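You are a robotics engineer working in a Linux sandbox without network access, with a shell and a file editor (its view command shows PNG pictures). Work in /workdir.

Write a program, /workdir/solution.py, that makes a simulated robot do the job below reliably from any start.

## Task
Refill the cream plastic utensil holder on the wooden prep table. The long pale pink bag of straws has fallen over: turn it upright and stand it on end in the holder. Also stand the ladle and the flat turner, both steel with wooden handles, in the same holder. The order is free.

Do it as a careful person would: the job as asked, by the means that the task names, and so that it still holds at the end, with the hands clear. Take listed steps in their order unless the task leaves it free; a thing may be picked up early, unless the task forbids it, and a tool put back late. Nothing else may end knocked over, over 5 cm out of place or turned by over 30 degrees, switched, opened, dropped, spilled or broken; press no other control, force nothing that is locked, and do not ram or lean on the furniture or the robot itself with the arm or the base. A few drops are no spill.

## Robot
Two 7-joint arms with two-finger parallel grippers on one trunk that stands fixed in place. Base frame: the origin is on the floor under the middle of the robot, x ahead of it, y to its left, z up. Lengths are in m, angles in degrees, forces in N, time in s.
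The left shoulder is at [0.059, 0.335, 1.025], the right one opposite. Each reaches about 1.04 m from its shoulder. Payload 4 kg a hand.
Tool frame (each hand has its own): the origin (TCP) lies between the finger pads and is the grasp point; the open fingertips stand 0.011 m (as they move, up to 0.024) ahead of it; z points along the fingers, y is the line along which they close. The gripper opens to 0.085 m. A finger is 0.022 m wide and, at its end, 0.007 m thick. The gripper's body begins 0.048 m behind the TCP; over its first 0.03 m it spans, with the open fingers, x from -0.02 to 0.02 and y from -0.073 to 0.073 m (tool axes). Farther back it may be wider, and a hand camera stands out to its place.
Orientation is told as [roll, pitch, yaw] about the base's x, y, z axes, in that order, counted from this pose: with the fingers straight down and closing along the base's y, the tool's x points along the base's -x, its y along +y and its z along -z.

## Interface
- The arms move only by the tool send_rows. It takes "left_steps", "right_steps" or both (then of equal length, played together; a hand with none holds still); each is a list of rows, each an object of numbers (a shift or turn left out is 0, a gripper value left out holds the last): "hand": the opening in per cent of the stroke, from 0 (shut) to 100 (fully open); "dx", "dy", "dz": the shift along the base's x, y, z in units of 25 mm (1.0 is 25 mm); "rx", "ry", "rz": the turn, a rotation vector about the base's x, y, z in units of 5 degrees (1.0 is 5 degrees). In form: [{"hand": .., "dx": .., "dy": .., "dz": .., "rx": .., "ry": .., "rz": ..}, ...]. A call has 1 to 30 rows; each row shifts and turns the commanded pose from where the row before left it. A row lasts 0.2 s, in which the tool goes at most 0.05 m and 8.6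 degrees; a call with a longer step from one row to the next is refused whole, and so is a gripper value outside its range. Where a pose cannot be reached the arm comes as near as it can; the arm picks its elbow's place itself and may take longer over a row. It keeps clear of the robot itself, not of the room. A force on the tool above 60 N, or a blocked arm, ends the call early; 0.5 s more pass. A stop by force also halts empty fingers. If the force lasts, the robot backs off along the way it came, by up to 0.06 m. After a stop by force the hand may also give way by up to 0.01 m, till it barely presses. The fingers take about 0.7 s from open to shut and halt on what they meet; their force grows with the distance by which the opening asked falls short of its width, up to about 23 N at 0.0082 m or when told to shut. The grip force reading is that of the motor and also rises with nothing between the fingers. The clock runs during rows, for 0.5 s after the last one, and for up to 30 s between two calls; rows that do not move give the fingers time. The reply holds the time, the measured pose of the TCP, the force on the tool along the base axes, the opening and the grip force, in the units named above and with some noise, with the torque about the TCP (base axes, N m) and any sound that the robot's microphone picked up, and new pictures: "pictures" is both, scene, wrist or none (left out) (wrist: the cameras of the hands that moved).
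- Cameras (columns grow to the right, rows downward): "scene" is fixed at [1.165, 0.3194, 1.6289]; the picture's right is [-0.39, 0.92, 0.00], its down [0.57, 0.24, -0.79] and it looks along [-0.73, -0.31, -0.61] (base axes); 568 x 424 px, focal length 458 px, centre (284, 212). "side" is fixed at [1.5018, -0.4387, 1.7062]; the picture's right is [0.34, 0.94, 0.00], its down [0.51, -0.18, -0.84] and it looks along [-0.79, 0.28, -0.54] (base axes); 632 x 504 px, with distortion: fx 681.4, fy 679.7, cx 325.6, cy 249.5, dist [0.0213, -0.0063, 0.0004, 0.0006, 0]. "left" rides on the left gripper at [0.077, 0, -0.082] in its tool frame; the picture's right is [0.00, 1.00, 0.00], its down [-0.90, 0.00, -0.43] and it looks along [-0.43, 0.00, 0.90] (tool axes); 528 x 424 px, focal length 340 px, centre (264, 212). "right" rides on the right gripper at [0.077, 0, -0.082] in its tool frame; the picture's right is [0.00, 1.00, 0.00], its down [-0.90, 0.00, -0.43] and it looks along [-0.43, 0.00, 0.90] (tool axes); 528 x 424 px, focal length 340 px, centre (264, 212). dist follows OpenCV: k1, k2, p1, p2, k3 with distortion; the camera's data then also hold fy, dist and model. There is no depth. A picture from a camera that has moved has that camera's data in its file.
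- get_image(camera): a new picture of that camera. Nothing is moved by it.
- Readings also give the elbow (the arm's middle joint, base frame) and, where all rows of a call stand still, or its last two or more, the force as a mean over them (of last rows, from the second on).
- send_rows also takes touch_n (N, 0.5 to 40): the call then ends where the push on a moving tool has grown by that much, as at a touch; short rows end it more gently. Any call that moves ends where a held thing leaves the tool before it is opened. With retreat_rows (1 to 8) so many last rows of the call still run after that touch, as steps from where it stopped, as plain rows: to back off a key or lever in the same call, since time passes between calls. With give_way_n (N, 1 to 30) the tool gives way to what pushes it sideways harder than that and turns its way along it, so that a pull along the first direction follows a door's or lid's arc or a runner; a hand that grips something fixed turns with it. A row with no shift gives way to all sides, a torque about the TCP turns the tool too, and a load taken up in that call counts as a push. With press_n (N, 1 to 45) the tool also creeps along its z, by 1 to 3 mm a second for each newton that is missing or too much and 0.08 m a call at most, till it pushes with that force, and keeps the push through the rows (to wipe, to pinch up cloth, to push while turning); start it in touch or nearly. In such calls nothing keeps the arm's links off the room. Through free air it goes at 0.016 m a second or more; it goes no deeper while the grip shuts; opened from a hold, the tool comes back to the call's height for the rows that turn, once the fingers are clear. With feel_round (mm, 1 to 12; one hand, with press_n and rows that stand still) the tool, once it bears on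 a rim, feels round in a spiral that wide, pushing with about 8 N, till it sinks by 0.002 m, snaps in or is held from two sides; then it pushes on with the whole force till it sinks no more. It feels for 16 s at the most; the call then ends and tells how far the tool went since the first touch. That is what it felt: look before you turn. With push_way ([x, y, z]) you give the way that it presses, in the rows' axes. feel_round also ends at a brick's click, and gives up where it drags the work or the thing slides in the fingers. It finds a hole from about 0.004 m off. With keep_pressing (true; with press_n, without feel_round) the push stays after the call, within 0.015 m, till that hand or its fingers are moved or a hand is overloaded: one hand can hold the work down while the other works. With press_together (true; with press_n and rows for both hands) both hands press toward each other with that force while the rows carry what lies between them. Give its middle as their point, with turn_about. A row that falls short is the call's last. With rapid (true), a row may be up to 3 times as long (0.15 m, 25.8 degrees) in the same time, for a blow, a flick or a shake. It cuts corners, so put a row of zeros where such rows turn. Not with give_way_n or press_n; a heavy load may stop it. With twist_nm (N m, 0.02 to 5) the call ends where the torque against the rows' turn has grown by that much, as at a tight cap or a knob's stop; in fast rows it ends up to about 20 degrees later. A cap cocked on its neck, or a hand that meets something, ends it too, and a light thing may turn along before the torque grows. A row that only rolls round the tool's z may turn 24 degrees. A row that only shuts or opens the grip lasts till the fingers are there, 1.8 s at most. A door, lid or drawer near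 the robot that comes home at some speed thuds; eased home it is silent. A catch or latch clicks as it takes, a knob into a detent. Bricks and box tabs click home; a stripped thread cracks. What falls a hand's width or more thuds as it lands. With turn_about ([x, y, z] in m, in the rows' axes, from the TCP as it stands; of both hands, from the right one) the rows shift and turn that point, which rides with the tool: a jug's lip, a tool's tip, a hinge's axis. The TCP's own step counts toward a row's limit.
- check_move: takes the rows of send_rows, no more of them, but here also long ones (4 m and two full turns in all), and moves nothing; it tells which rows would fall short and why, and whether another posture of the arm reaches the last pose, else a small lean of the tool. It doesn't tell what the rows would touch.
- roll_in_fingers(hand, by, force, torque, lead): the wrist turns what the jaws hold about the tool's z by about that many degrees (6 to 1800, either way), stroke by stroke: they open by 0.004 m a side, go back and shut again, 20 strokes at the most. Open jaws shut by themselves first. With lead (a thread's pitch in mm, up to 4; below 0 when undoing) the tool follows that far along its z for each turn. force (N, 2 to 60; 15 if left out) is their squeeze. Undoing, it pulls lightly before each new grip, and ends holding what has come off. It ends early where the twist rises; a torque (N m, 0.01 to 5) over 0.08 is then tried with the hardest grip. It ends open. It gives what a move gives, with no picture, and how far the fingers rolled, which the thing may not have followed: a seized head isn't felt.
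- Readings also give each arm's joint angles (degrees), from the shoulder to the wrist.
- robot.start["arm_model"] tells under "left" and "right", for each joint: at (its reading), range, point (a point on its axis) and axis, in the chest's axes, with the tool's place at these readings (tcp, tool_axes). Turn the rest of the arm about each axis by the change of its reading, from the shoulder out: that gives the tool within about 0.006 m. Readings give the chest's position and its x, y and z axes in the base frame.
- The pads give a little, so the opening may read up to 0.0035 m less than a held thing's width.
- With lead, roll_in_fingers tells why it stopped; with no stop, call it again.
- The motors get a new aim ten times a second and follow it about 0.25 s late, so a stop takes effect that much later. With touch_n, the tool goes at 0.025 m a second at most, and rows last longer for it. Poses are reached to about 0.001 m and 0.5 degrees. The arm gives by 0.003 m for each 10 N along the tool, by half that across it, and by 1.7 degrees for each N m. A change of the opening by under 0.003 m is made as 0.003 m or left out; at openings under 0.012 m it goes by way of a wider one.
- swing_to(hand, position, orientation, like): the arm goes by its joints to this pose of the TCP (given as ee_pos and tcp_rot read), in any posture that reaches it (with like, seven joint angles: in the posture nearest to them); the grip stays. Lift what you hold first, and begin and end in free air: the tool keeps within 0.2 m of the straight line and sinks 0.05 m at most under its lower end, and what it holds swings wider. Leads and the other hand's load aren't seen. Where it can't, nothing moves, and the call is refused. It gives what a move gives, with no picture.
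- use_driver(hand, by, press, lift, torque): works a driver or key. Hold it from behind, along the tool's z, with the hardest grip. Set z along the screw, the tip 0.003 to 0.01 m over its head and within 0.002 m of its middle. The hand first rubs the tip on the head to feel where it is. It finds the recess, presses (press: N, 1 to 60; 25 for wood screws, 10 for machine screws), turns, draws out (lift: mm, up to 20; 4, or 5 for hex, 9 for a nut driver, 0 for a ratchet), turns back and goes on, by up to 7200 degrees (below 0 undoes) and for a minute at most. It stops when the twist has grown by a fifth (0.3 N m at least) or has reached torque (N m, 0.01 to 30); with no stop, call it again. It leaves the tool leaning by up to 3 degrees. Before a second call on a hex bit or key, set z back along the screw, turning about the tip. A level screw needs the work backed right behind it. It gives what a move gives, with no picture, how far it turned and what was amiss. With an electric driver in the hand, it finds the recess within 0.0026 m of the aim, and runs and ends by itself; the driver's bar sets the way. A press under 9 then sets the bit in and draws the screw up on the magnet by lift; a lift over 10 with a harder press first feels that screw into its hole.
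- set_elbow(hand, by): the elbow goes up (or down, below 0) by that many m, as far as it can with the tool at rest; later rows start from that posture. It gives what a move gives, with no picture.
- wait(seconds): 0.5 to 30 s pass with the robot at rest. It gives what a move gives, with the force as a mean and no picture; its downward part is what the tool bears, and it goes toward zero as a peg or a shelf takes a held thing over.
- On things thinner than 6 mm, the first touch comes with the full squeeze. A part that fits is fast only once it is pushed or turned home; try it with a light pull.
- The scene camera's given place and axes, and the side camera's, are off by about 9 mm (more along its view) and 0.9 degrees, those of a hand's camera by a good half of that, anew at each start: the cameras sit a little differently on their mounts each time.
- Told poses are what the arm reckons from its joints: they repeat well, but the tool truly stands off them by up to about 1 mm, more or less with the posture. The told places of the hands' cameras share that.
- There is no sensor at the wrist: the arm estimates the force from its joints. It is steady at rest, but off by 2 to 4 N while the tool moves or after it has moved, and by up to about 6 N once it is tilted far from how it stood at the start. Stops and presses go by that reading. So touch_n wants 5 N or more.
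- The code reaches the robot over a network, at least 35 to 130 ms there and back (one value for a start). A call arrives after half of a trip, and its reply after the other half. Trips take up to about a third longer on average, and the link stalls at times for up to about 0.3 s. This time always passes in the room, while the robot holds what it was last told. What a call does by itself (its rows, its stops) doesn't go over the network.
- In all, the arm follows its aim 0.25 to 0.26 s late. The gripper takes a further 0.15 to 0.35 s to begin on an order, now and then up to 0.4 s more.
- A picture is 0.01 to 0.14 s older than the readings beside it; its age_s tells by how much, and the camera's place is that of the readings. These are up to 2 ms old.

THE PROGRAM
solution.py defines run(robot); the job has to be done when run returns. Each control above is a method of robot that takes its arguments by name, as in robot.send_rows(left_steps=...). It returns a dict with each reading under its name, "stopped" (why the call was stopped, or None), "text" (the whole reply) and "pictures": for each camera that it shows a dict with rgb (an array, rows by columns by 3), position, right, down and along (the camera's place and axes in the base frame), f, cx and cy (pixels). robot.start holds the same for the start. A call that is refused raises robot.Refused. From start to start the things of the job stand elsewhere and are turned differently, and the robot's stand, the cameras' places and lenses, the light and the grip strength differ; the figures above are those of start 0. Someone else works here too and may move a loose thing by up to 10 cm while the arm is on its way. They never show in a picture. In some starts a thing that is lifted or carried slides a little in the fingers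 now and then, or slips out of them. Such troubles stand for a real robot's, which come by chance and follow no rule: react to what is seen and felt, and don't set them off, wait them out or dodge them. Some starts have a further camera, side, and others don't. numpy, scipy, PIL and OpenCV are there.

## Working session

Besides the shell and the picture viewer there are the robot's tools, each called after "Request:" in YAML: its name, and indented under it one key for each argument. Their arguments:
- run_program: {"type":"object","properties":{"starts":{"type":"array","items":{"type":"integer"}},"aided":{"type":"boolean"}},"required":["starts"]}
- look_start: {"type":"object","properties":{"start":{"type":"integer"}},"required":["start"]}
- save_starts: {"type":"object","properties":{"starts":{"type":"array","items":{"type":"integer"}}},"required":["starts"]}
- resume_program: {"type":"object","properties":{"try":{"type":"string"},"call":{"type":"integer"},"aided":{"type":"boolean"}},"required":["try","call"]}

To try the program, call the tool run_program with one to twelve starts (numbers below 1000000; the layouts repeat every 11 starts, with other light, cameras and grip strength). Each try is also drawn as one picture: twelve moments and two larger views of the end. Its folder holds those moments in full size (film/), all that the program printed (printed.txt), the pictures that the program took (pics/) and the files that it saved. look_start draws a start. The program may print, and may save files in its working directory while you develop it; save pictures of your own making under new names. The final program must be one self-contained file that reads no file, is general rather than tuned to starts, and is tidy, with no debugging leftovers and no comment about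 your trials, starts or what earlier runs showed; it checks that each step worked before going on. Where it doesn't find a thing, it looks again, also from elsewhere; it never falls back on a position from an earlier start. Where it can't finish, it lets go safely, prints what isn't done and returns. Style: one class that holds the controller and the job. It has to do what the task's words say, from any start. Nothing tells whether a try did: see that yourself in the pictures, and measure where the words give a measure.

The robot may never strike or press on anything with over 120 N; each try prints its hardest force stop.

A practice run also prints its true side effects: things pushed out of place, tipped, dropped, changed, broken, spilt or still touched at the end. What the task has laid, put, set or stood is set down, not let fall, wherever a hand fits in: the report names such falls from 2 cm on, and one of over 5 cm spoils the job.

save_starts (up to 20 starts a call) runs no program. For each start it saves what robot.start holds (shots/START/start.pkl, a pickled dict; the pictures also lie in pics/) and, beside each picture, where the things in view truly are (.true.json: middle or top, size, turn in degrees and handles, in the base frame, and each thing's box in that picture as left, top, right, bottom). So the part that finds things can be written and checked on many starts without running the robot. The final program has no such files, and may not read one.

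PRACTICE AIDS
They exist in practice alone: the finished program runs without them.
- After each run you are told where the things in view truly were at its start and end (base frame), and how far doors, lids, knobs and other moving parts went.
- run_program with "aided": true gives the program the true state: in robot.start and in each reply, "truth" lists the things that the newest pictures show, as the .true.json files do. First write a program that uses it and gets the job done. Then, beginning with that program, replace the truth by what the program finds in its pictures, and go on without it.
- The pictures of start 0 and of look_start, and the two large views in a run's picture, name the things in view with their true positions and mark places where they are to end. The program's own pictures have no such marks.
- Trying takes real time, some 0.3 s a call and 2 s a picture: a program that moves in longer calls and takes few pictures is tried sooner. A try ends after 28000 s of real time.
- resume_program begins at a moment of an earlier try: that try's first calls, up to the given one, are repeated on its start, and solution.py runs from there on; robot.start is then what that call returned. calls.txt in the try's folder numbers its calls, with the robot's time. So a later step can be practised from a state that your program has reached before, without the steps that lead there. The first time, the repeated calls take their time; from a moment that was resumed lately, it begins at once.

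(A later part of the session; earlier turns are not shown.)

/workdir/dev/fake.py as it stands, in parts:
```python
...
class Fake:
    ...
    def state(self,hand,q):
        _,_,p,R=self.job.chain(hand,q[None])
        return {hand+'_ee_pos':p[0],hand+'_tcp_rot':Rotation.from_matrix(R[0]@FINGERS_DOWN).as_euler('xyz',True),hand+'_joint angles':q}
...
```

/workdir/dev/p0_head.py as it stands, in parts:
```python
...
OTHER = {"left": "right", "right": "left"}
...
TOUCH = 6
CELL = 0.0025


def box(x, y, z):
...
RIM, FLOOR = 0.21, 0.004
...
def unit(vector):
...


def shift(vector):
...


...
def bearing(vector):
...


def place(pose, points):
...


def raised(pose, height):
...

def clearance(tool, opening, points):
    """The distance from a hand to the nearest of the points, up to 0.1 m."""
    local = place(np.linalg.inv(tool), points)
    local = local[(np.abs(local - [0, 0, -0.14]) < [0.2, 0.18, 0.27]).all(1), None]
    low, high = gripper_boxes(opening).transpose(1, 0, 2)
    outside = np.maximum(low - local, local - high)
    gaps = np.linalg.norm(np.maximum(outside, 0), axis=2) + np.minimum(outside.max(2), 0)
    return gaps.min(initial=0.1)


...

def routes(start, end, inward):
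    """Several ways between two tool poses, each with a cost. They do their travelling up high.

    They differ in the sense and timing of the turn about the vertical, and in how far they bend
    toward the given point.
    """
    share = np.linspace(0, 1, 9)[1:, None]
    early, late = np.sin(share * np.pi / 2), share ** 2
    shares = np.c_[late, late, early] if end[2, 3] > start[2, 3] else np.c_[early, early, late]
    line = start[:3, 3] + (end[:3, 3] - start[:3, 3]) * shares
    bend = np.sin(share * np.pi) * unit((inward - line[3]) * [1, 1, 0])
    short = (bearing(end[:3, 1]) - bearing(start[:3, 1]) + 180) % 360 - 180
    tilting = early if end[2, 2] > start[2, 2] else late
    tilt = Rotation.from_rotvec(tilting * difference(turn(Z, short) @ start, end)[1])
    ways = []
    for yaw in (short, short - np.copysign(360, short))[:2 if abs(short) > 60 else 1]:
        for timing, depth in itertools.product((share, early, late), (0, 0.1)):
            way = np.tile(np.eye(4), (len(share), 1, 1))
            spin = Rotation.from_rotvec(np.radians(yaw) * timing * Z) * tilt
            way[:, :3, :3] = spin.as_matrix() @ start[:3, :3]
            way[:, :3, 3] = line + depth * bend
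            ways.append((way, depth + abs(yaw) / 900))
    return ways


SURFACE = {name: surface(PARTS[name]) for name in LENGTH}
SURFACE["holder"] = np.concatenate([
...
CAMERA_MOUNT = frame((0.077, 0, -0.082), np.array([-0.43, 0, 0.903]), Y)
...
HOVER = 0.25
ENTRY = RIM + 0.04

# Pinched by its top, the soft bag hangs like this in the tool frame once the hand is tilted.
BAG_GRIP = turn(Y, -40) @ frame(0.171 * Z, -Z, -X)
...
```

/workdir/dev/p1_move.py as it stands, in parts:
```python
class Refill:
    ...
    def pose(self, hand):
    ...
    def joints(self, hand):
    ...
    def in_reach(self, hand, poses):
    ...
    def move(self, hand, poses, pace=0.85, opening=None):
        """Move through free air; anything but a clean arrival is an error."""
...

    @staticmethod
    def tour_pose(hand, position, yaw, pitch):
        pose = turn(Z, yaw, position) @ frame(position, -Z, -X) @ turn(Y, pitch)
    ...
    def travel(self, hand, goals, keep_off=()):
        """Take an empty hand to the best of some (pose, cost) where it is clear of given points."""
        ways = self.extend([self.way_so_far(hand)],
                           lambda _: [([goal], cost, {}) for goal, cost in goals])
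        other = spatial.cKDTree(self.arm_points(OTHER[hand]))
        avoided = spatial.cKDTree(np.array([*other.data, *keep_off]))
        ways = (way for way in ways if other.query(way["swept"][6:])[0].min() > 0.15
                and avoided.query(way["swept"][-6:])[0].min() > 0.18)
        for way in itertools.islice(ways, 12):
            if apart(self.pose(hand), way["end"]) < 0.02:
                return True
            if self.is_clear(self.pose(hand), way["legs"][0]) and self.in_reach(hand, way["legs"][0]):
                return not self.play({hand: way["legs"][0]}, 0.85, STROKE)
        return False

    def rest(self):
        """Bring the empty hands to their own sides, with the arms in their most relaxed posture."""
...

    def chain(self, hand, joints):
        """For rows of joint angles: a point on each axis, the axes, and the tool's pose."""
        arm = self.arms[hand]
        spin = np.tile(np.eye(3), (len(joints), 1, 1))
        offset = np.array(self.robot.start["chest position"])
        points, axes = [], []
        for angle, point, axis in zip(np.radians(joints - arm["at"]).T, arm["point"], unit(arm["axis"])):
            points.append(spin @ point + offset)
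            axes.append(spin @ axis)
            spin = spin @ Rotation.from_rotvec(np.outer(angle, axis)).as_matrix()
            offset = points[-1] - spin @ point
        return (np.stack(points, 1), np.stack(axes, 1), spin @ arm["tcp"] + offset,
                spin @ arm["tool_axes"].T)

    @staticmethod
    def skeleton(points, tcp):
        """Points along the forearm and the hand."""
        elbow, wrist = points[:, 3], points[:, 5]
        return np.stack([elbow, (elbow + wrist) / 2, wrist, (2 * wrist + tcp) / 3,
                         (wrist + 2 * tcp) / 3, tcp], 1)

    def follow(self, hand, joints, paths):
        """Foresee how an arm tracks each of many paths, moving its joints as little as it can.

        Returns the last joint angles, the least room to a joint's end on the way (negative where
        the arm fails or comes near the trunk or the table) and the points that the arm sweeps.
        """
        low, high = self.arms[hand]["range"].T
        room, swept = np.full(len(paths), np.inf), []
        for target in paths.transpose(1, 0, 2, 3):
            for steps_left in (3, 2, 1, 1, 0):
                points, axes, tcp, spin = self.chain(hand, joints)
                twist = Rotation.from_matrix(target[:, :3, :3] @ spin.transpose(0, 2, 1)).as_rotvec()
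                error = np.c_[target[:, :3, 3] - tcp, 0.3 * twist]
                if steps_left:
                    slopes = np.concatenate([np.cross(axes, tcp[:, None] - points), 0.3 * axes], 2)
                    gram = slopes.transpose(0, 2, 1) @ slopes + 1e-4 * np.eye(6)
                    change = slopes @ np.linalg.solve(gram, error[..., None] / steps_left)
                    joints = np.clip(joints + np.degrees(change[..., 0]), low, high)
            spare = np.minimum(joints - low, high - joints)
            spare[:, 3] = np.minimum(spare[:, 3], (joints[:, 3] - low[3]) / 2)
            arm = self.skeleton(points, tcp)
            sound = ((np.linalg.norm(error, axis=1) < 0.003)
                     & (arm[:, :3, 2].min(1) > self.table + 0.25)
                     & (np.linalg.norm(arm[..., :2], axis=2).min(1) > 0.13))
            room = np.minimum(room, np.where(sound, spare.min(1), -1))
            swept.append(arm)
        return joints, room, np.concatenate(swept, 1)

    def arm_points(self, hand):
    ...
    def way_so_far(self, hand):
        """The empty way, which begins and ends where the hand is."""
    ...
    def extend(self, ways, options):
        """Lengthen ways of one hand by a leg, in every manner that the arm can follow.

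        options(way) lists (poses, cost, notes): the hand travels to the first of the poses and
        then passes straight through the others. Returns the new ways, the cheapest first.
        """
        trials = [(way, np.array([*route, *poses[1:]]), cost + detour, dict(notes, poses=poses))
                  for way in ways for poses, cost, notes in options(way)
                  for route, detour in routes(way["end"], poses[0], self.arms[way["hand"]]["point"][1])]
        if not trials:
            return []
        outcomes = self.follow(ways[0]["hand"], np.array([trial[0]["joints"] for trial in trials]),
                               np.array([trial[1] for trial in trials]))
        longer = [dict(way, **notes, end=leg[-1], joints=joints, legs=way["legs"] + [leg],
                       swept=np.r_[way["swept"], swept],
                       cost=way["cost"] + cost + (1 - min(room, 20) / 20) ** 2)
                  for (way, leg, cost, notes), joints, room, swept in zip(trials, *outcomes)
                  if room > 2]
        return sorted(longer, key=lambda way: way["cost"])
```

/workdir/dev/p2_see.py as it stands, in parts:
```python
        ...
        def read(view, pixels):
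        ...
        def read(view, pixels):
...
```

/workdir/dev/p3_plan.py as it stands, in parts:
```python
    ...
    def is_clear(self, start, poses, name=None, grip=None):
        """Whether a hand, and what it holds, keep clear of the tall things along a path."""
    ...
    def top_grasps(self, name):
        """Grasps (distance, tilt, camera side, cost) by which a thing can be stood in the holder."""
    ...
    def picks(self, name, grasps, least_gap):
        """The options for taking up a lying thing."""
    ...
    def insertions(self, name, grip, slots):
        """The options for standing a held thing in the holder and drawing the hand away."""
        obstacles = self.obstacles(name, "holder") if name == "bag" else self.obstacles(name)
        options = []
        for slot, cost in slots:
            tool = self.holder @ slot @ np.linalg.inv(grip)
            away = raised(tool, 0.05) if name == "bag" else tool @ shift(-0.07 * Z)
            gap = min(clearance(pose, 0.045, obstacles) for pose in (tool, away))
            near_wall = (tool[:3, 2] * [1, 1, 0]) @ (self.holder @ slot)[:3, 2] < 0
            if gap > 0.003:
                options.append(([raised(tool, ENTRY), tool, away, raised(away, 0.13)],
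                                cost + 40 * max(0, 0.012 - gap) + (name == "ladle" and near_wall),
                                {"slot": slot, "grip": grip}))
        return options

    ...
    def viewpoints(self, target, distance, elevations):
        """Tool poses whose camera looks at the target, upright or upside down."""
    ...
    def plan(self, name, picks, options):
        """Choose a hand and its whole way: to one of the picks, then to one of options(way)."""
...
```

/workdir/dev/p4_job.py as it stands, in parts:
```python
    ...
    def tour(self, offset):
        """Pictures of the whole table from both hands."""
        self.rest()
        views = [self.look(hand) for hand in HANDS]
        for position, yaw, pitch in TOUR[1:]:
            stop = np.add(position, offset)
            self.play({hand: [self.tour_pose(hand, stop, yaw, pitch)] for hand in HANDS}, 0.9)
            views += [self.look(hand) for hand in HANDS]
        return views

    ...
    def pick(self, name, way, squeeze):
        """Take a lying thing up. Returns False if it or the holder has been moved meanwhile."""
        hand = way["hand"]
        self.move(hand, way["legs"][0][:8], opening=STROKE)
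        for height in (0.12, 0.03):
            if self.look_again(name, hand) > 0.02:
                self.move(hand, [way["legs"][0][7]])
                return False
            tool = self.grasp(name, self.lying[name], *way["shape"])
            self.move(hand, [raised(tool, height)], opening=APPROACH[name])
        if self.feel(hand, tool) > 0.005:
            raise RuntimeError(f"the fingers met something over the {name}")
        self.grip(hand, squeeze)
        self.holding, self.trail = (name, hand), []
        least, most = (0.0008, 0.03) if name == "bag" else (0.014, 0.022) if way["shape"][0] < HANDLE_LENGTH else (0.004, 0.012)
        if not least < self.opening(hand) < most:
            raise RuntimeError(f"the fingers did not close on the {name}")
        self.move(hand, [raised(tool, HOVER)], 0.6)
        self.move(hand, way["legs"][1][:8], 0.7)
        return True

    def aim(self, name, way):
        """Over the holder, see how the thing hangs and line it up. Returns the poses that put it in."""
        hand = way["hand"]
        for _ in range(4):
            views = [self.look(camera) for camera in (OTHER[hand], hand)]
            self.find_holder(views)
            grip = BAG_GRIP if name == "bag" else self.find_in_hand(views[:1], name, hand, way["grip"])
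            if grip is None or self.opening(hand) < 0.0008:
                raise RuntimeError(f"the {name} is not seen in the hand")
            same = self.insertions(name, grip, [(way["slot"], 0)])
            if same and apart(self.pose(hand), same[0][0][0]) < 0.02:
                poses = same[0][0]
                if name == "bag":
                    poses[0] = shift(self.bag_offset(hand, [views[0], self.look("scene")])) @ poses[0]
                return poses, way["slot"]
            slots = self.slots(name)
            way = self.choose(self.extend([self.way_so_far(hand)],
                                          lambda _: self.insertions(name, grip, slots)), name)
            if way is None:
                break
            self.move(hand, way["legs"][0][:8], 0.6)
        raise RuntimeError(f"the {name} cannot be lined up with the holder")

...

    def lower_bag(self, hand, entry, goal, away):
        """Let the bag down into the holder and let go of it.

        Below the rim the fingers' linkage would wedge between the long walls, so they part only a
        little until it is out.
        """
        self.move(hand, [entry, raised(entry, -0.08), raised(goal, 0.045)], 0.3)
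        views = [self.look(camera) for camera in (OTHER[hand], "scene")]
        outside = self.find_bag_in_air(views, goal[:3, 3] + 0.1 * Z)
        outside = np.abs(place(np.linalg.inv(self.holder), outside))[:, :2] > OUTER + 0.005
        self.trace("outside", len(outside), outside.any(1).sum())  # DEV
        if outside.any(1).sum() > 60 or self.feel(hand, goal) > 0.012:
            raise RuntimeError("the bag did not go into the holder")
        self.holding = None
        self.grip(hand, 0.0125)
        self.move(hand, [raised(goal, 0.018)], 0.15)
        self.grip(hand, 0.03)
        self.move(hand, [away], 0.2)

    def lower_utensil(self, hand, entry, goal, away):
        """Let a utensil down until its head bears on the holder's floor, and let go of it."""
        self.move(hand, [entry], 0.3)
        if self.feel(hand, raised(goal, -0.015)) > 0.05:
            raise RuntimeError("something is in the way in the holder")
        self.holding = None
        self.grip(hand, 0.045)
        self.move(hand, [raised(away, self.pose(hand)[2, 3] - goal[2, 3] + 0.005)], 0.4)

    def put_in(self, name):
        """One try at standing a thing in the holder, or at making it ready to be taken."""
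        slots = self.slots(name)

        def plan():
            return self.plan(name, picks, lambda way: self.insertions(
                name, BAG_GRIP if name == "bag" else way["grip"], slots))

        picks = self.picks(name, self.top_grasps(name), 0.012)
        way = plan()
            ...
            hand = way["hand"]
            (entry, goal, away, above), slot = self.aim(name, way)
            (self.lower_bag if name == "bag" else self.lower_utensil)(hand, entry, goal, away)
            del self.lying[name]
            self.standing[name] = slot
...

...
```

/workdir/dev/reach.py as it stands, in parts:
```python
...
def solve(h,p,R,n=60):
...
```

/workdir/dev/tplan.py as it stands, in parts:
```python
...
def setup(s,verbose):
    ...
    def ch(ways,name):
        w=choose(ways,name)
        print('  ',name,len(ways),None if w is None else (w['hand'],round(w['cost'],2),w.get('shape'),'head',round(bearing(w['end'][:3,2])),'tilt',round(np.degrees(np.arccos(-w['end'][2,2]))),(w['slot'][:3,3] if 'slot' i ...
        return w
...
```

```bash
cd /workdir/dev && sed -i 's/difference(turn(Z, short) @ start, end)\[1\]/difference(start, turn(Z, -short) @ end)[1]/' p0_head.py && sed -i "s/np.float64//; s/round(w\['cost'\],2)/round(float(w['cost']),2)/" tplan.py && (python3 tplan.py 0 1 2 3 4 5 > /tmp/a.txt & python3 tplan.py 6 7 8 9 10 > /tmp/b.txt; wait; cat /tmp/a.txt /tmp/b.txt | tr -d "',")
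```

```text
start 0
   bag 6 (right 0.5 (0.023 0 1) head 82 tilt 35 [0.03 0.0 0.018] [0.09 0.0 1.0])
   ladle 14 (left 0.58 (0.035 10 1) head -8 tilt 72 [-0.029 -0.011 0.001] [0.0 -0.14 0.99])
   turner 0 None
   turner 0 None
   turner 180 (left 0.53 (0.085 0 1) head 0 tilt 0 [0.0 0.09 0.0] 0)
   turner 2 None
   turner 1 None
   turner 180 (left 0.23 (0.085 0 1) head 0 tilt 0 [0.0 0.03 0.0] 0)
   turner 1 None
   turner 1 None
   turner 180 (left 0.23 (0.085 0 1) head 0 tilt 0 [0.0 -0.03 0.0] 0)
   clock 201 cpu 9.1 checks 58 [bag ladle]
start 1
   bag 6 (right 1.03 (0.023 0 1) head 95 tilt 35 [0.03 0.0 0.018] [0.09 0.0 1.0])
   ladle 17 (left 0.95 (0.035 0 1) head 5 tilt 82 [-0.029 -0.011 0.001] [0.0 -0.14 0.99])
   turner 0 None
   ROOM<0 right [ 76.  -6.  98. 105. -64.  90. 107.]
   turner 150 (left 0.84 (0.085 0 -1) head 0 tilt 0 [0.0 0.15 0.0] 0)
   turner 1 (left 2.42 (0.035 0 1) head 20 tilt 84 [0.034 -0.018 0.004] [0.03 -0.1 0.99])
   ROOM<0 left [-175.   21. -175.  118. -148.  -15.   94.]
   TROUBLE turner the hand fell short
   clock 157 cpu 4.7 checks 40 [bag ladle]
start 2
   bag 0 None
   bag 141 (right 1.69 (0.08 0 -1) head 0 tilt 0 [0.0 -0.03 0.0] 60)
   bag 3 (right 0.65 (0.023 0 1) head 90 tilt 35 [0.03 0.0 0.018] [0.09 0.0 1.0])
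   ladle 5 (left 0.49 (0.035 0 1) head 0 tilt 82 [-0.029 -0.011 0.001] [0.0 -0.14 0.99])
   turner 82 (left 0.28 (0.035 20 1) head 0 tilt 76 [-0.029 0.019 0.004] [0.0 0.1 0.99])
   clock 180 cpu 6.6 checks 44 [bag ladle turner]
start 3
   bag 6 (right 0.53 (0.023 0 1) head 21 tilt 35 [0.03 0.0 0.018] [0.09 0.0 1.0])
   ladle 0 None
   ladle 177 (left 0.74 (0.085 0 -1) head 0 tilt 0 [0.0 0.12 0.0] 0)
   ladle 163 (left 0.22 (0.035 20 -1) head -69 tilt 62 [-0.029 -0.011 0.001] [0.0 -0.14 0.99])
   turner 66 (left 0.45 (0.035 20 -1) head -69 tilt 76 [-0.029 0.019 0.004] [0.0 0.1 0.99])
   clock 172 cpu 4.8 checks 42 [bag ladle turner]
start 4
   bag 0 None
   bag 201 (right 1.47 (0.1 15 -1) head -11 tilt 15 [0.06 -0.0 0.0] 90)
   bag 4 (right 0.79 (0.023 0 1) head -34 tilt 35 [0.03 0.0 0.018] [0.09 0.0 1.0])
   ladle 18 None
   ladle 135 (left 0.35 (0.035 10 1) head -109 tilt 72 [-0.024 -0.01 0.001] [0.04 -0.13 0.99])
   turner 6 None
   turner 6 None
   turner 258 (left 1.05 (0.085 0 1) head 0 tilt 0 [0.06 0.12 0.0] 0)
   turner 79 (left 0.5 (0.035 20 1) head -109 tilt 76 [-0.034 0.018 0.004] [-0.03 0.1 0.99])
   clock 212 cpu 11.4 checks 55 [bag ladle turner]
start 5
   bag 6 (right 0.56 (0.023 0 1) head 41 tilt 35 [-0.03 0.0 0.018] [-0.09 0.0 1.0])
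   ladle 22 (left 0.84 (0.035 10 1) head -64 tilt 72 [0.029 0.01 0.001] [0.04 0.13 0.99])
   turner 64 (left 0.85 (0.035 30 1) head -64 tilt 66 [0.024 -0.018 0.004] [-0.03 -0.1 0.99])
   clock 146 cpu 3.2 checks 34 [bag ladle turner]
start 6
   bag 5 (right 1.86 (0.023 0 1) head 113 tilt 35 [-0.03 0.0 0.018] [-0.09 0.0 1.0])
   ladle 0 None
   ladle 156 (left 1.46 (0.085 0 -1) head 0 tilt 0 [-0.06 0.15 0.0] 0)
   ladle 21 (left 0.4 (0.035 20 1) head 23 tilt 62 [0.029 0.011 0.001] [0.0 0.14 0.99])
   turner 26 (left 0.76 (0.035 30 1) head 23 tilt 66 [0.029 -0.019 0.004] [0.0 -0.1 0.99])
   clock 179 cpu 5.6 checks 43 [bag ladle turner]
start 7
   bag 6 (right 0.6 (0.023 0 1) head -7 tilt 35 [0.03 0.0 0.018] [0.09 0.0 1.0])
   ladle 67 (left 0.47 (0.035 0 1) head -97 tilt 82 [-0.029 -0.011 0.001] [0.0 -0.14 0.99])
   turner 75 (left 0.24 (0.035 10 1) head -97 tilt 86 [-0.029 0.019 0.004] [0.0 0.1 0.99])
   ROOM<0 left [130. -92.  85. 105.  12.  42.  78.]
   ROOM<0 left [130. -92.  85. 105.  12.  42.  78.]
   TROUBLE turner the arm cannot go the planned way
   clock 143 cpu 3.3 checks 33 [bag ladle]
start 8
   bag 6 (right 1.05 (0.023 0 1) head -43 tilt 35 [0.03 0.0 0.018] [0.09 0.0 1.0])
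   ladle 21 (left 0.82 (0.035 20 -1) head -103 tilt 62 [-0.024 -0.011 0.001] [0.07 -0.12 0.99])
   turner 6 (left 1.17 (0.035 20 -1) head -103 tilt 76 [-0.034 0.018 0.004] [-0.05 0.09 0.99])
   clock 154 cpu 3.1 checks 34 [bag ladle turner]
start 9
   bag 6 (right 1.12 (0.023 0 1) head -13 tilt 35 [0.03 0.0 0.018] [0.09 0.0 1.0])
   ladle 0 None
   ladle 180 (left 1.13 (0.085 0 1) head 0 tilt 0 [-0.06 0.06 0.0] 0)
   ladle 77 (left 0.22 (0.035 0 1) head -103 tilt 82 [-0.029 -0.011 0.001] [0.0 -0.14 0.99])
   turner 47 (left 0.53 (0.035 20 1) head -103 tilt 76 [-0.029 0.019 0.004] [0.0 0.1 0.99])
   ROOM<0 left [147. -92.  73.  79.  30.  65.  64.]
   ROOM<0 left [147. -92.  73.  79.  30.  65.  64.]
   TROUBLE turner the arm cannot go the planned way
   clock 175 cpu 5.0 checks 41 [bag ladle]
start 10
   bag 6 (right 1.57 (0.023 0 1) head 107 tilt 35 [0.03 0.0 0.018] [0.09 0.0 1.0])
   ladle 35 (left 0.68 (0.035 20 1) head 2 tilt 62 [-0.029 -0.01 0.001] [-0.04 -0.13 0.99])
   turner 23 (left 0.87 (0.035 20 1) head 2 tilt 76 [-0.024 0.018 0.004] [0.03 0.1 0.99])
   clock 148 cpu 3.7 checks 34 [bag ladle turner]
```

```bash
cd /workdir/dev && python3 - <<'E'
s=open('p3_plan.py').read()
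s=s.replace("""            away = raised(tool, 0.05) if name == "bag" else tool @ shift(-0.07 * Z)
            gap = min(clearance(pose, 0.045, obstacles) for pose in (tool, away))
""","""            gap = min(clearance(raised(tool, height), 0.045, obstacles) for height in (0, 0.04, 0.08))
""")
s=s.replace("""[raised(tool, ENTRY), tool, away, raised(away, 0.13)],""","""[raised(tool, ENTRY), raised(tool, ENTRY / 2), tool, raised(tool, LEAVE)],""")
open('p3_plan.py','w').write(s)
s=open('p0_head.py').read()
s=s.replace("ENTRY = RIM + 0.04\n","ENTRY = RIM + 0.035\nLEAVE = 0.13\n")
open('p0_head.py','w').write(s)
s=open('p1_move.py').read()
s=s.replace("axis=2).min(1) > 0.13))","axis=2).min(1) > 0.11))")
s=s.replace("""                       cost=way["cost"] + cost + (1 - min(room, 20) / 20) ** 2)
""","""                       cost=way["cost"] + cost + (1 - min(room, 20) / 20) ** 2
                       + 3 * max(0, self.table + 0.45 - swept[::6, 2].min()))
""")
s=s.replace("if room > 2]","if room > 3]")
open('p1_move.py','w').write(s)
s=open('p4_job.py').read()
s=s.replace("def lower_bag(self, hand, entry, goal, away):","def lower_bag(self, hand, entry, goal):")
s=s.replace("self.move(hand, [away], 0.2)","self.move(hand, [raised(goal, 0.05)], 0.2)")
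s=s.replace("def lower_utensil(self, hand, entry, goal, away):","def lower_utensil(self, hand, entry, goal):")
s=s.replace("self.move(hand, [raised(away, self.pose(hand)[2, 3] - goal[2, 3] + 0.005)], 0.4)","self.move(hand, [raised(self.pose(hand), 0.07)], 0.3)")
s=s.replace("(entry, goal, away, above), slot","(entry, _, goal, above), slot").replace("(hand, entry, goal, away)\n","(hand, entry, goal)\n")
a=s.index("        slots = self.slots(name)\n\n        def plan()"); b=s.index("        if way is None:\n            self.lay_aside")
s=s[:a]+'''        self.rest()
        slots = self.slots(name)
        way = self.plan(name, self.picks(name, self.top_grasps(name), 0.012), lambda way: self.insertions(
            name, BAG_GRIP if name == "bag" else way["grip"], slots))
'''+s[b:]
open('p4_job.py','w').write(s)
E
cat > tp.sh <<'E'
python3 tplan.py 0 1 2 3 4 5 > /tmp/a.txt 2>&1 & python3 tplan.py 6 7 8 9 10 > /tmp/b.txt 2>&1; wait; cat /tmp/a.txt /tmp/b.txt | tr -d "',"
E
sh tp.sh
```

```text
start 0
   bag 6 (right 0.1 (0.023 0 1) head 82 tilt 35 [0.03 0.0 0.018] [0.09 0.0 1.0])
   ladle 6 (left 0.6 (0.035 10 1) head -23 tilt 72 [-0.029 -0.01 0.001] [-0.04 -0.13 0.99])
   turner 0 None
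   turner 180 (left 0.53 (0.085 0 1) head 0 tilt 0 [0.0 0.09 0.0] 0)
   turner 13 (left 1.51 (0.035 20 1) head -8 tilt 64 [0.034 -0.019 0.004] [0.0 -0.1 0.99])
   ROOM<0 left [ -72.  -35. -101.  128.  -13.  -11.  -28.]
   ROOM<0 left [ -72.  -35. -101.  128.  -13.  -11.  -28.]
   clock 207 cpu 5.6 checks 54 [bag ladle turner]
start 1
   bag 6 (right 0.59 (0.023 0 1) head 95 tilt 35 [0.03 0.0 0.018] [0.09 0.0 1.0])
   ladle 57 (left 0.71 (0.035 20 1) head -10 tilt 62 [-0.029 -0.01 0.001] [-0.04 -0.13 0.99])
   turner 0 None
   turner 180 (left 1.04 (0.085 0 -1) head 0 tilt 0 [0.0 0.15 0.0] 0)
   turner 20 (left 1.24 (0.035 30 1) head -10 tilt 66 [-0.024 0.018 0.004] [0.03 0.1 0.99])
   clock 215 cpu 7.1 checks 53 [bag ladle turner]
start 2
   bag 0 None
   bag 140 (right 1.55 (0.08 0 -1) head 0 tilt 0 [0.0 -0.03 0.0] 60)
   bag 4 (right 0.27 (0.023 0 1) head 90 tilt 35 [0.03 0.0 0.018] [0.09 0.0 1.0])
   ladle 36 None
   ladle 180 (left 0.25 (0.085 0 1) head 0 tilt 0 [0.0 -0.03 0.0] 0)
   ladle 45 None
   ladle 180 (left 0.25 (0.085 0 1) head 0 tilt 0 [0.0 -0.03 0.0] 0)
   ladle 49 None
   ladle 180 (left 0.25 (0.085 0 1) head 0 tilt 0 [0.0 -0.03 0.0] 0)
   turner 132 None
   turner 180 (left 0.28 (0.085 0 -1) head 0 tilt 0 [0.0 0.03 0.0] 0)
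   turner 132 None
   turner 180 (left 0.28 (0.085 0 -1) head 0 tilt 0 [0.0 0.03 0.0] 0)
   turner 115 None
   turner 180 (left 0.23 (0.085 0 -1) head 0 tilt 0 [0.0 -0.03 0.0] 0)
   clock 295 cpu 27.5 checks 96 [bag]
start 3
   bag 6 (right 0.16 (0.023 0 1) head 21 tilt 35 [0.03 0.0 0.018] [0.09 0.0 1.0])
   ladle 0 None
   ladle 180 (left 0.68 (0.085 0 1) head 0 tilt 0 [0.0 0.12 0.0] 0)
   ladle 159 (left 0.09 (0.035 20 1) head -69 tilt 62 [-0.029 -0.011 0.001] [0.0 -0.14 0.99])
   turner 113 (left 0.45 (0.035 20 1) head -69 tilt 76 [-0.029 0.019 0.004] [0.0 0.1 0.99])
   clock 193 cpu 5.1 checks 53 [bag ladle turner]
start 4
   bag 0 None
   bag 174 (right 1.28 (0.1 0 1) head 0 tilt 0 [0.06 -0.03 0.0] -90)
   bag 6 None
   bag 84 (right 0.38 (0.1 0 1) head 0 tilt 0 [0.0 0.0 0.0] -30)
   bag 6 None
   bag 156 (right 0.4 (0.1 0 -1) head 0 tilt 0 [0.03 -0.03 0.0] 0)
   ladle 99 (left 0.47 (0.035 10 1) head -109 tilt 72 [0.024 -0.01 0.001] [0.04 -0.13 0.99])
   turner 18 (left 1.46 (0.035 0 1) head -124 tilt 84 [-0.034 -0.019 0.004] [0.0 -0.1 0.99])
   clock 228 cpu 10.4 checks 60 [ladle turner]
start 5
   bag 6 (right 0.14 (0.023 0 1) head 41 tilt 35 [-0.03 0.0 0.018] [-0.09 0.0 1.0])
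   ladle 19 (left 0.87 (0.035 0 1) head -49 tilt 82 [0.029 0.011 0.001] [0.0 0.14 0.99])
   turner 133 (left 0.52 (0.035 30 1) head -49 tilt 66 [0.029 -0.019 0.004] [0.0 -0.1 0.99])
   clock 179 cpu 3.7 checks 42 [bag ladle turner]
start 6
   bag 6 (right 1.21 (0.023 0 1) head 113 tilt 35 [-0.03 0.0 0.018] [-0.09 0.0 1.0])
   ladle 0 None
   ladle 154 (left 1.5 (0.085 0 1) head 0 tilt 0 [-0.06 0.15 0.0] 0)
   ladle 46 None
   ladle 160 (left 1.2 (0.085 0 1) head 0 tilt 0 [-0.0 0.0 0.0] 180)
   ladle 4 None
   ladle 174 (left 0.31 (0.085 0 -1) head 0 tilt 0 [0.0 -0.03 0.0] 0)
   turner 161 None
   turner 72 (left 0.83 (0.085 0 -1) head 0 tilt 0 [0.0 0.15 0.0] 0)
   turner 22 None
   turner 36 (left 1.52 (0.085 0 -1) head 0 tilt 0 [-0.03 -0.06 0.0] -180)
   turner 37 None
   turner 35 (left 1.67 (0.085 0 1) head 0 tilt 0 [0.03 0.06 0.0] 180)
   clock 301 cpu 22.0 checks 85 [bag]
start 7
   bag 6 None
   bag 180 (right 0.25 (0.1 0 1) head 0 tilt 0 [0.0 0.03 0.0] 0)
   bag 6 None
   bag 180 (right 0.25 (0.1 0 1) head 0 tilt 0 [-0.03 0.0 0.0] 0)
   bag 6 None
   bag 180 (right 0.25 (0.1 0 1) head 0 tilt 0 [0.0 0.03 0.0] 0)
   ladle 77 (left 0.32 (0.035 0 1) head -97 tilt 82 [0.024 -0.011 0.001] [0.0 -0.14 0.99])
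   turner 237 (left 0.13 (0.035 20 1) head -97 tilt 76 [-0.024 0.019 0.004] [0.0 0.1 0.99])
   clock 211 cpu 9.8 checks 59 [ladle turner]
start 8
   bag 6 None
   bag 183 (right 0.47 (0.1 0 1) head 0 tilt 0 [0.0 -0.0 0.0] 60)
   bag 4 None
   bag 180 (right 0.18 (0.1 0 1) head 0 tilt 0 [0.0 0.03 0.0] 0)
   bag 4 None
   bag 162 (right 0.18 (0.1 0 1) head 0 tilt 0 [0.0 -0.03 0.0] 0)
   ladle 116 (left 0.4 (0.035 10 1) head -118 tilt 72 [0.024 -0.01 0.001] [0.04 -0.13 0.99])
   turner 115 (left 0.39 (0.035 20 1) head -103 tilt 76 [-0.024 0.018 0.004] [-0.05 0.09 0.99])
   clock 208 cpu 10.2 checks 59 [ladle turner]
start 9
   bag 6 None
   bag 180 (right 0.5 (0.1 0 1) head 0 tilt 0 [-0.03 0.03 0.0] 30)
   bag 6 None
   bag 180 (right 0.22 (0.1 0 1) head 0 tilt 0 [-0.03 0.0 0.0] 0)
   bag 6 None
   bag 180 (right 0.21 (0.1 0 1) head 0 tilt 0 [-0.03 0.0 0.0] 0)
   ladle 0 None
   ladle 180 (left 1.13 (0.085 0 1) head 0 tilt 0 [-0.06 0.06 0.0] 0)
   ladle 126 (left 0.43 (0.035 20 1) head -73 tilt 62 [0.024 -0.011 0.001] [0.07 -0.12 0.99])
   turner 82 (left 1.02 (0.035 20 1) head -73 tilt 76 [-0.024 0.018 0.004] [-0.05 0.09 0.99])
   clock 253 cpu 12.4 checks 71 [ladle turner]
start 10
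   bag 6 (right 0.96 (0.023 0 1) head 107 tilt 35 [0.03 0.0 0.018] [0.09 0.0 1.0])
   ladle 57 None
   ladle 0 None
   TROUBLE ladle there is no way to take the ladle
   turner 36 None
   turner 180 (left 0.3 (0.085 0 1) head 0 tilt 0 [-0.03 0.03 0.0] 0)
   turner 58 None
   turner 180 (left 0.23 (0.085 0 1) head 0 tilt 0 [-0.03 0.0 0.0] 0)
   turner 50 None
   turner 180 (left 0.23 (0.085 0 1) head 0 tilt 0 [0.0 0.03 0.0] 0)
   clock 165 cpu 17.8 checks 52 [bag]
```

```bash
cd /workdir/dev && cat > t1.py <<'E'
from tplan import *
s=int(sys.argv[1]); n=sys.argv[2]
j=setup(s,False); j.rest()
tr=j.travel
def travel(hand,goals,keep_off=()):
    if len(goals)>1:
        ways=j.extend([j.way_so_far(hand)],lambda _:[([g],c,{}) for g,c in goals])
        other=spatial.cKDTree(j.arm_points(OTHER[hand])); av=spatial.cKDTree(np.array([*other.data,*keep_off]))
        print(len(goals),len(ways))
        for w in ways[:60:4]: print('  ',round(w['cost'],2),w['end'][:3,3].round(2),w['end'][:3,2].round(2),w['joints'].round(),round(other.query(w['swept'][6:])[0].min(),2),round(av.query(w['swept'][-6:])[0].min(),2),j.is_clear(j.pose(hand),w['legs'][0]),j.in_reach(hand,w['legs'][0]))
        raise SystemExit
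    return tr(hand,goals,keep_off)
j.travel=travel; j.cur=n
j.put_in(n)
E
python3 t1.py 7 bag;  python3 t1.py 10 ladle
```

```text
96 0
108 3
   1.31 [0.29 0.04 1.26] [ 0.52 -0.14 -0.84] [ 60.  19. -35.  56.  46. 112.  88.] 0.27 0.02 True True
```

```bash
cd /workdir/dev && cat > t2.py <<'E'
from tplan import *
s=int(sys.argv[1]); h=sys.argv[2]; D=float(sys.argv[3])
j=setup(s,False); j.rest()
def why(hand,q,leg):
    for k,t in enumerate(leg):
        q2,room,sw=j.follow(hand,q[None],t[None,None]); q=q2[0]
        if room[0]<=2: return f'at {k} q={q.round()} err={np.linalg.norm(sw[0,-1]-t[:3,3]):.3f} z={sw[0,:3,2].min():.2f} r={np.linalg.norm(sw[0,:,:2],axis=1).min():.2f}'
    return f'ok q={q.round()}'
tg=place(j.holder,(RIM+.05)*Z)
for tool in j.viewpoints(tg,D,(32,50)):
    c=(tool@CAMERA_MOUNT)[:3,3]-tg; az=bearing(c)*(1 if h=='left' else -1)
    if 50<az<160:
        print(round(az),round(np.degrees(np.arcsin(c[2]/D))),tool[:3,3].round(2),tool[:3,2].round(2),why(h,j.joints(h),routes(j.pose(h),tool,j.arms[h]['point'][1])[0][0]))
E
python3 t2.py 7 left 0.46
```

```text
60 32 [0.66 0.28 1.2 ] [-0.5  -0.86 -0.11] at 0 q=[-13.  24.  -2.  53.  -6. 117. 155.] err=0.005 z=1.41 r=0.44
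60 32 [0.64 0.25 1.26] [-0.27 -0.47 -0.84] at 0 q=[-12.   7.  -6.  71.   1.  95. 175.] err=0.000 z=1.44 r=0.36
60 50 [0.63 0.23 1.29] [-0.45 -0.79 -0.42] at 0 q=[-12.  22.  -2.  52.  -5. 117. 154.] err=0.004 z=1.42 r=0.42
60 50 [0.6  0.18 1.33] [-0.13 -0.22 -0.97] at 0 q=[-11.  11.  -6.  65.   1. 102. 175.] err=0.000 z=1.44 r=0.38
75 32 [0.58 0.31 1.2 ] [-0.26 -0.96 -0.11] at 0 q=[-13.  23.  -2.  54.  -7. 117. 154.] err=0.003 z=1.41 r=0.43
75 32 [0.57 0.28 1.26] [-0.14 -0.52 -0.84] at 1 q=[-15.   4.  -8.  74.  -2.  90. 175.] err=0.000 z=1.44 r=0.35
75 50 [0.56 0.25 1.29] [-0.24 -0.88 -0.42] at 0 q=[-12.  21.  -2.  53.  -5. 117. 153.] err=0.003 z=1.42 r=0.42
75 50 [0.55 0.2  1.33] [-0.06 -0.24 -0.97] at 1 q=[-14.  10. -10.  60.   1. 104. 175.] err=0.000 z=1.44 r=0.38
90 32 [0.5  0.32 1.2 ] [-0.   -0.99 -0.11] at 0 q=[-13.  23.  -1.  54.  -7. 117. 152.] err=0.001 z=1.41 r=0.43
90 32 [0.5  0.29 1.26] [-0.   -0.54 -0.84] at 1 q=[-14.   3.  -7.  75.  -1.  90. 175.] err=0.000 z=1.44 r=0.35
90 50 [0.5  0.26 1.29] [-0.   -0.91 -0.42] at 0 q=[-12.  21.  -2.  53.  -6. 117. 151.] err=0.001 z=1.42 r=0.42
90 50 [0.5  0.21 1.33] [-0.   -0.25 -0.97] at 1 q=[-13.  10.  -9.  60.   1. 104. 175.] err=0.000 z=1.44 r=0.37
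105 32 [0.42 0.31 1.2 ] [ 0.26 -0.96 -0.11] at 0 q=[-14.  23.  -1.  55.  -8. 117. 151.] err=0.000 z=1.41 r=0.43
105 32 [0.43 0.28 1.26] [ 0.14 -0.52 -0.84] at 1 q=[-13.   2.  -6.  75.  -0.  90. 175.] err=0.000 z=1.45 r=0.35
105 50 [0.43 0.25 1.29] [ 0.24 -0.88 -0.42] at 0 q=[-13.  21.  -1.  54.  -6. 117. 150.] err=0.000 z=1.42 r=0.42
105 50 [0.45 0.2  1.33] [ 0.06 -0.24 -0.97] at 1 q=[-12.   9.  -8.  61.   1. 104. 175.] err=0.000 z=1.44 r=0.37
120 32 [0.34 0.28 1.2 ] [ 0.5  -0.86 -0.11] at 0 q=[-14.  22.  -1.  56.  -8. 116. 149.] err=0.000 z=1.41 r=0.43
120 32 [0.36 0.25 1.26] [ 0.27 -0.47 -0.84] at 1 q=[-12.   2.  -6.  76.   1.  90. 175.] err=0.000 z=1.45 r=0.35
120 50 [0.37 0.23 1.29] [ 0.45 -0.79 -0.42] at 0 q=[-13.  20.  -1.  54.  -7. 116. 148.] err=0.000 z=1.42 r=0.42
120 50 [0.4  0.18 1.33] [ 0.13 -0.22 -0.97] at 1 q=[-11.   9.  -7.  62.   1. 104. 175.] err=0.000 z=1.44 r=0.37
135 32 [0.27 0.23 1.2 ] [ 0.7  -0.7  -0.11] at 0 q=[-14.  22.  -1.  56.  -9. 116. 147.] err=0.000 z=1.42 r=0.43
135 32 [0.3  0.21 1.26] [ 0.38 -0.38 -0.84] at 1 q=[-11.   1.  -6.  76.   2.  90. 174.] err=0.000 z=1.45 r=0.34
135 50 [0.32 0.19 1.29] [ 0.64 -0.64 -0.42] at 0 q=[-13.  20.  -1.  55.  -7. 116. 146.] err=0.000 z=1.42 r=0.42
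135 50 [0.36 0.15 1.33] [ 0.18 -0.18 -0.97] at 2 q=[-10.   7.  -9.  59.   1. 106. 175.] err=0.000 z=1.44 r=0.36
150 32 [0.22 0.17 1.2 ] [ 0.86 -0.5  -0.11] at 0 q=[-14.  21.  -0.  57.  -9. 115. 146.] err=0.000 z=1.42 r=0.43
150 32 [0.26 0.15 1.26] [ 0.47 -0.27 -0.84] at 2 q=[ -9.  -5.  -7.  82.   1.  85. 175.] err=0.000 z=1.44 r=0.33
150 50 [0.28 0.13 1.29] [ 0.79 -0.45 -0.42] at 0 q=[-13.  20.  -0.  55.  -7. 116. 145.] err=0.000 z=1.42 r=0.42
150 50 [0.33 0.11 1.33] [ 0.22 -0.13 -0.97] at 2 q=[ -8.   6.  -8.  60.   2. 106. 173.] err=0.000 z=1.44 r=0.36
```

```bash
cd /workdir/dev && cp p1_move.py p1_cart.bak && cp p0_head.py p0_cart.bak && python3 - <<'E'
s=open('p0_head.py').read()
a=s.index("def routes("); b=s.index("SURFACE = {")
s=s[:a]+s[b:]
s=s.replace("\n\n\n\n\ndef clearance","\n\n\ndef clearance")
s=s.replace("CELL = 0.0025\n","CELL = 0.0025\nWAYPOINTS = 10\n")
open('p0_head.py','w').write(s)
s=open('p1_move.py').read()
a=s.index("    def chain("); b=s.index("    @staticmethod\n    def skeleton")
s=s[:a]+'''    def chain(self, hand, joints):
        """For rows of joint angles: a point on each axis, the axes, and the tool's pose."""
        arm = self.arms[hand]
        spin = np.tile(np.eye(3), (len(joints), 1, 1))
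        offset = np.array(self.robot.start["chest position"])
        points, axes = [], []
        for angle, point, axis in zip(np.radians(joints - arm["at"]).T, arm["point"], unit(arm["axis"])):
            points.append(spin @ point + offset)
            axes.append(spin @ axis)
            spin = spin @ Rotation.from_rotvec(np.outer(angle, axis)).as_matrix()
            offset = points[-1] - spin @ point
        tool = np.tile(np.eye(4), (len(joints), 1, 1))
        tool[:, :3, :3], tool[:, :3, 3] = spin @ arm["tool_axes"].T, spin @ arm["tcp"] + offset
        return np.stack(points, 1), np.stack(axes, 1), tool

    def reach_step(self, hand, joints, targets, wish=0):
        """The change of the joints, nearest to the wished one, that takes the tool to the targets.

        Also returns how far the tool is from them now.
        """
        points, axes, tool = self.chain(hand, joints)
        twist = Rotation.from_matrix(targets[:, :3, :3] @ tool[:, :3, :3].transpose(0, 2, 1))
        error = np.c_[(targets - tool)[:, :3, 3], 0.3 * twist.as_rotvec()]
        slopes = np.concatenate([np.cross(axes, tool[:, None, :3, 3] - points), 0.3 * axes], 2)
        gram = slopes.transpose(0, 2, 1) @ slopes + 1e-4 * np.eye(6)
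        wish = np.radians(wish + 0 * joints)[..., None]
        change = wish + slopes @ np.linalg.solve(gram, error[..., None] - slopes.transpose(0, 2, 1) @ wish)
        return np.degrees(change[..., 0]), np.linalg.norm(error, axis=1)

    def routes(self, hand, joints, goals):
        """For each row of joint angles, tool poses that lead to its goal with the joints moving evenly."""
        low, high = self.arms[hand]["range"].T
        end = joints.copy()
        for _ in range(25):
            change = self.reach_step(hand, end, goals, np.c_[0.3 * (joints - end)[:, :6], 0 * end[:, 6]])[0]
            end += change * np.minimum(1, 20 / np.abs(change).max(1, keepdims=True).clip(1))
            end[:, 6] = (end[:, 6] + 180) % 360 - 180
            end[:, :6] = end[:, :6].clip(low[:6], high[:6])
        shares = np.linspace(0, 1, WAYPOINTS + 1)[1:]
        poses = np.stack([self.chain(hand, joints + share * (end - joints))[2] for share in shares], 1)
        poses[:, -1] = goals
        return poses

'''+s[b:]
a=s.index("    @staticmethod\n    def skeleton"); 
s=s[:a]+'''    def skeleton(self, hand, joints):
        """For rows of joint angles: six points from the elbow to the TCP."""
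        points, _, tool = self.chain(hand, joints)
        elbow, wrist, tcp = points[:, 3], points[:, 5], tool[:, :3, 3]
        return np.stack([elbow, (elbow + wrist) / 2, wrist, (2 * wrist + tcp) / 3,
                         (wrist + 2 * tcp) / 3, tcp], 1)

    def follow(self, hand, joints, paths):
        """Foresee how an arm tracks each of many paths, moving its joints as little as it can.

        Returns the last joint angles, the least room to a joint's end on the way (negative where
        the arm fails or comes near the trunk or the table) and the points that the arm sweeps.
        """
        low, high = self.arms[hand]["range"].T
        room, swept = np.full(len(paths), np.inf), []
        for targets in paths.transpose(1, 0, 2, 3):
            for share in (1 / 3, 1 / 2, 1, 1, 1):
                change, miss = self.reach_step(hand, joints, targets)
                joints = np.clip(joints + share * change, low, high)
            spare = np.minimum(joints - low, high - joints)
            spare[:, 3] = np.minimum(spare[:, 3], (joints[:, 3] - low[3]) / 2)
            arm = self.skeleton(hand, joints)
            sound = ((miss < 0.003) & (arm[:, :3, 2].min(1) > self.table + 0.25)
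                     & (np.linalg.norm(arm[..., :2], axis=2).min(1) > 0.11))
            room = np.minimum(room, np.where(sound, spare.min(1), -1))
            swept.append(arm)
        return joints, room, np.concatenate(swept, 1)

    def way_so_far(self, hand):
        """The empty way, which begins and ends where the hand is."""
        return {"hand": hand, "end": self.pose(hand), "joints": self.joints(hand), "legs": [],
                "swept": self.skeleton(hand, self.joints(hand)[None])[0], "cost": 0}

    def extend(self, ways, options):
        """Lengthen ways of one hand by a leg, in every manner that the arm can follow.

        options(way) lists (poses, cost, notes): the hand travels to the first of the poses, on
        a lower or a higher route, and then passes straight through the others. Returns the new
        ways, the cheapest first.
        """
        trials = [(way, *option) for way in ways for option in options(way)]
        if not trials:
            return []
        hand, joints = ways[0]["hand"], np.array([trial[0]["joints"] for trial in trials])
        straight = np.array([trial[1] for trial in trials])
        legs = np.concatenate([self.routes(hand, joints, straight[:, 0]), straight[:, 1:]], 1)
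        arch = np.sin(np.linspace(0, np.pi, WAYPOINTS + 1)[1:])
        longer = []
        for lift in (0, 0.05, 0.1):
            paths = legs.copy()
            paths[:, :WAYPOINTS, 2, 3] += lift * arch
            outcomes = self.follow(hand, joints, paths)
            for (way, poses, cost, notes), path, end, room, swept in zip(trials, paths, *outcomes):
                strain = (1 - min(room, 20) / 20) ** 2 + np.abs(end - way["joints"]).max() / 900
                low_elbow = 3 * max(0, self.table + 0.45 - swept[::6, 2].min())
                if room > 3:
                    longer.append(dict(way, **notes, poses=poses, end=path[-1], joints=end,
                                       legs=way["legs"] + [path], swept=np.r_[way["swept"], swept],
                                       cost=way["cost"] + cost + lift + strain + low_elbow))
        return sorted(longer, key=lambda way: way["cost"])
'''
s=s.replace("self.arm_points(OTHER[hand])",'self.way_so_far(OTHER[hand])["swept"]')
open('p1_move.py','w').write(s)
for f in ('p3_plan.py','p4_job.py'):
    s=open(f).read(); s=s.replace("[:8]","[:WAYPOINTS]").replace('way["legs"][0][7]','way["poses_pick"]'); open(f,'w').write(s)
s=open('p4_job.py').read(); s=s.replace('[way["poses_pick"]]','[way["legs"][0][-1]]'); open('p4_job.py','w').write(s)
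s=open('fake.py').read(); s=s.replace("_,_,p,R=self.job.chain(hand,q[None])","T=self.job.chain(hand,q[None])[2]; p=T[:,:3,3]; R=T[:,:3,:3]"); open('fake.py','w').write(s)
E
sh tp.sh
```

```text
start 0
   bag 3 (right 0.18 (0.023 0 1) head 82 tilt 35 [0.03 0.0 0.018] [0.09 0.0 1.0])
   ladle 57 (left 0.41 (0.035 10 1) head -8 tilt 72 [-0.029 -0.011 0.001] [0.0 -0.14 0.99])
   turner 2 (left 2.35 (0.035 0 1) head 7 tilt 84 [0.034 -0.018 0.004] [0.03 -0.1 0.99])
   clock 175 cpu 4.1 checks 42 [bag ladle turner]
start 1
   bag 3 (right 0.66 (0.023 0 1) head 95 tilt 35 [0.03 0.0 0.018] [0.09 0.0 1.0])
   ladle 89 (left 0.66 (0.035 20 1) head 5 tilt 62 [-0.029 -0.011 0.001] [0.0 -0.14 0.99])
   turner 0 None
   turner 90 (left 0.99 (0.085 -15 1) head -90 tilt 15 [0.0 0.15 0.0] 0)
   turner 61 (left 0.41 (0.035 20 1) head 5 tilt 76 [-0.029 0.019 0.004] [0.0 0.1 0.99])
   clock 207 cpu 6.4 checks 54 [bag ladle turner]
start 2
   bag 0 None
   bag 68 (right 1.52 (0.08 0 -1) head 0 tilt 0 [0.0 -0.03 0.0] 60)
   bag 2 None
   bag 30 (right 0.72 (0.1 15 -1) head -1 tilt 15 [0.0 0.03 0.0] 30)
   bag 0 None
   bag 21 (right 0.9 (0.08 0 -1) head 0 tilt 0 [0.0 -0.03 0.0] -30)
   ladle 47 (left 0.55 (0.035 20 1) head -30 tilt 62 [-0.024 -0.011 0.001] [-0.07 -0.12 0.99])
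   turner 42 (left 0.59 (0.035 20 -1) head -15 tilt 76 [0.024 0.018 0.004] [0.03 0.1 0.99])
   clock 245 cpu 12.5 checks 61 [ladle turner]
start 3
   bag 3 (right 0.2 (0.023 0 1) head 21 tilt 35 [0.03 0.0 0.018] [0.09 0.0 1.0])
   ladle 0 None
   ladle 90 (left 0.7 (0.085 0 1) head 0 tilt 0 [0.0 0.12 0.0] 0)
   ladle 104 (left 0.29 (0.035 20 1) head -69 tilt 62 [-0.029 -0.011 0.001] [0.0 -0.14 0.99])
   turner 103 (left 0.89 (0.035 10 1) head -69 tilt 86 [-0.029 0.019 0.004] [0.0 0.1 0.99])
   clock 198 cpu 6.6 checks 54 [bag ladle turner]
start 4
   bag 0 None
   bag 86 (right 1.26 (0.1 0 1) head 0 tilt 0 [0.06 -0.03 0.0] -90)
   bag 3 (right 0.31 (0.023 0 1) head -34 tilt 35 [0.03 0.0 0.018] [0.09 0.0 1.0])
   ladle 118 (right 0.51 (0.035 20 -1) head 56 tilt 62 [-0.029 0.011 0.001] [0.0 0.14 0.99])
   turner 3 None
   turner 117 (left 1.25 (0.085 0 1) head 0 tilt 0 [0.06 0.15 0.0] 0)
   turner 61 None
   turner 102 (left 0.25 (0.085 0 1) head 0 tilt 0 [0.0 0.03 0.0] 0)
   turner 68 None
   turner 96 (left 0.24 (0.085 0 1) head 0 tilt 0 [0.0 -0.03 0.0] 0)
   clock 276 cpu 15.4 checks 75 [bag ladle]
start 5
   bag 3 (right 0.2 (0.023 0 1) head 41 tilt 35 [-0.03 0.0 0.018] [-0.09 0.0 1.0])
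   ladle 17 (left 0.63 (0.035 0 1) head -49 tilt 82 [0.029 0.011 0.001] [0.0 0.14 0.99])
   turner 85 (left 0.8 (0.035 30 1) head -49 tilt 66 [0.029 -0.019 0.004] [0.0 -0.1 0.99])
   clock 177 cpu 4.3 checks 42 [bag ladle turner]
start 6
   bag 1 None
   bag 90 (right 0.31 (0.1 0 1) head 0 tilt 0 [-0.03 0.03 0.0] 0)
   bag 1 None
   bag 90 (right 0.24 (0.1 0 1) head 0 tilt 0 [0.0 0.03 0.0] 0)
   bag 1 None
   bag 90 (right 0.25 (0.1 0 1) head 0 tilt 0 [0.0 -0.03 0.0] 0)
   ladle 0 None
   ladle 68 (left 1.45 (0.085 0 1) head 0 tilt 0 [-0.06 0.15 0.0] 0)
   ladle 119 (left 0.28 (0.035 20 1) head 23 tilt 62 [0.024 0.011 0.001] [0.0 0.14 0.99])
   turner 102 (left 0.69 (0.035 10 1) head 23 tilt 74 [-0.034 0.019 0.004] [0.0 0.1 0.99])
   clock 262 cpu 9.6 checks 72 [ladle turner]
start 7
   bag 3 (right 0.23 (0.023 0 1) head -7 tilt 35 [0.03 0.0 0.018] [0.09 0.0 1.0])
   ladle 41 (left 0.43 (0.035 0 1) head -97 tilt 82 [-0.029 -0.011 0.001] [0.0 -0.14 0.99])
   turner 152 (right 0.58 (0.035 30 -1) head 83 tilt 54 [-0.029 0.019 0.004] [0.0 0.1 0.99])
   clock 167 cpu 4.6 checks 43 [bag ladle turner]
start 8
   bag 3 (right 0.74 (0.023 0 1) head -43 tilt 35 [0.03 0.0 0.018] [0.09 0.0 1.0])
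   ladle 36 (left 0.96 (0.035 20 -1) head 32 tilt 62 [-0.024 0.01 0.001] [0.04 0.13 0.99])
   turner 50 (left 1.77 (0.035 20 -1) head 32 tilt 76 [-0.034 -0.018 0.004] [-0.03 -0.1 0.99])
   clock 207 cpu 5.0 checks 43 [bag ladle turner]
start 9
   bag 3 (right 0.74 (0.023 0 1) head -13 tilt 35 [0.03 0.0 0.018] [0.09 0.0 1.0])
   ladle 0 None
   ladle 90 (left 1.07 (0.085 0 1) head 0 tilt 0 [-0.06 0.06 0.0] 0)
   ladle 93 (left 0.4 (0.035 0 1) head -103 tilt 82 [-0.029 -0.011 0.001] [0.0 -0.14 0.99])
   turner 63 (left 0.59 (0.035 20 1) head -103 tilt 76 [-0.029 0.019 0.004] [0.0 0.1 0.99])
   clock 200 cpu 6.3 checks 54 [bag ladle turner]
start 10
   bag 1 None
   bag 89 (right 0.57 (0.1 0 1) head 0 tilt 0 [-0.06 -0.0 0.0] -30)
   bag 2 (right 0.85 (0.023 0 1) head 107 tilt 35 [0.03 0.0 0.018] [0.09 0.0 1.0])
   ladle 46 (left 0.78 (0.035 20 -1) head 2 tilt 62 [-0.029 -0.01 0.001] [-0.04 -0.13 0.99])
   turner 53 (right 1.52 (0.035 20 -1) head 2 tilt 76 [-0.024 0.018 0.004] [0.03 0.1 0.99])
   clock 213 cpu 6.3 checks 54 [bag ladle turner]
```

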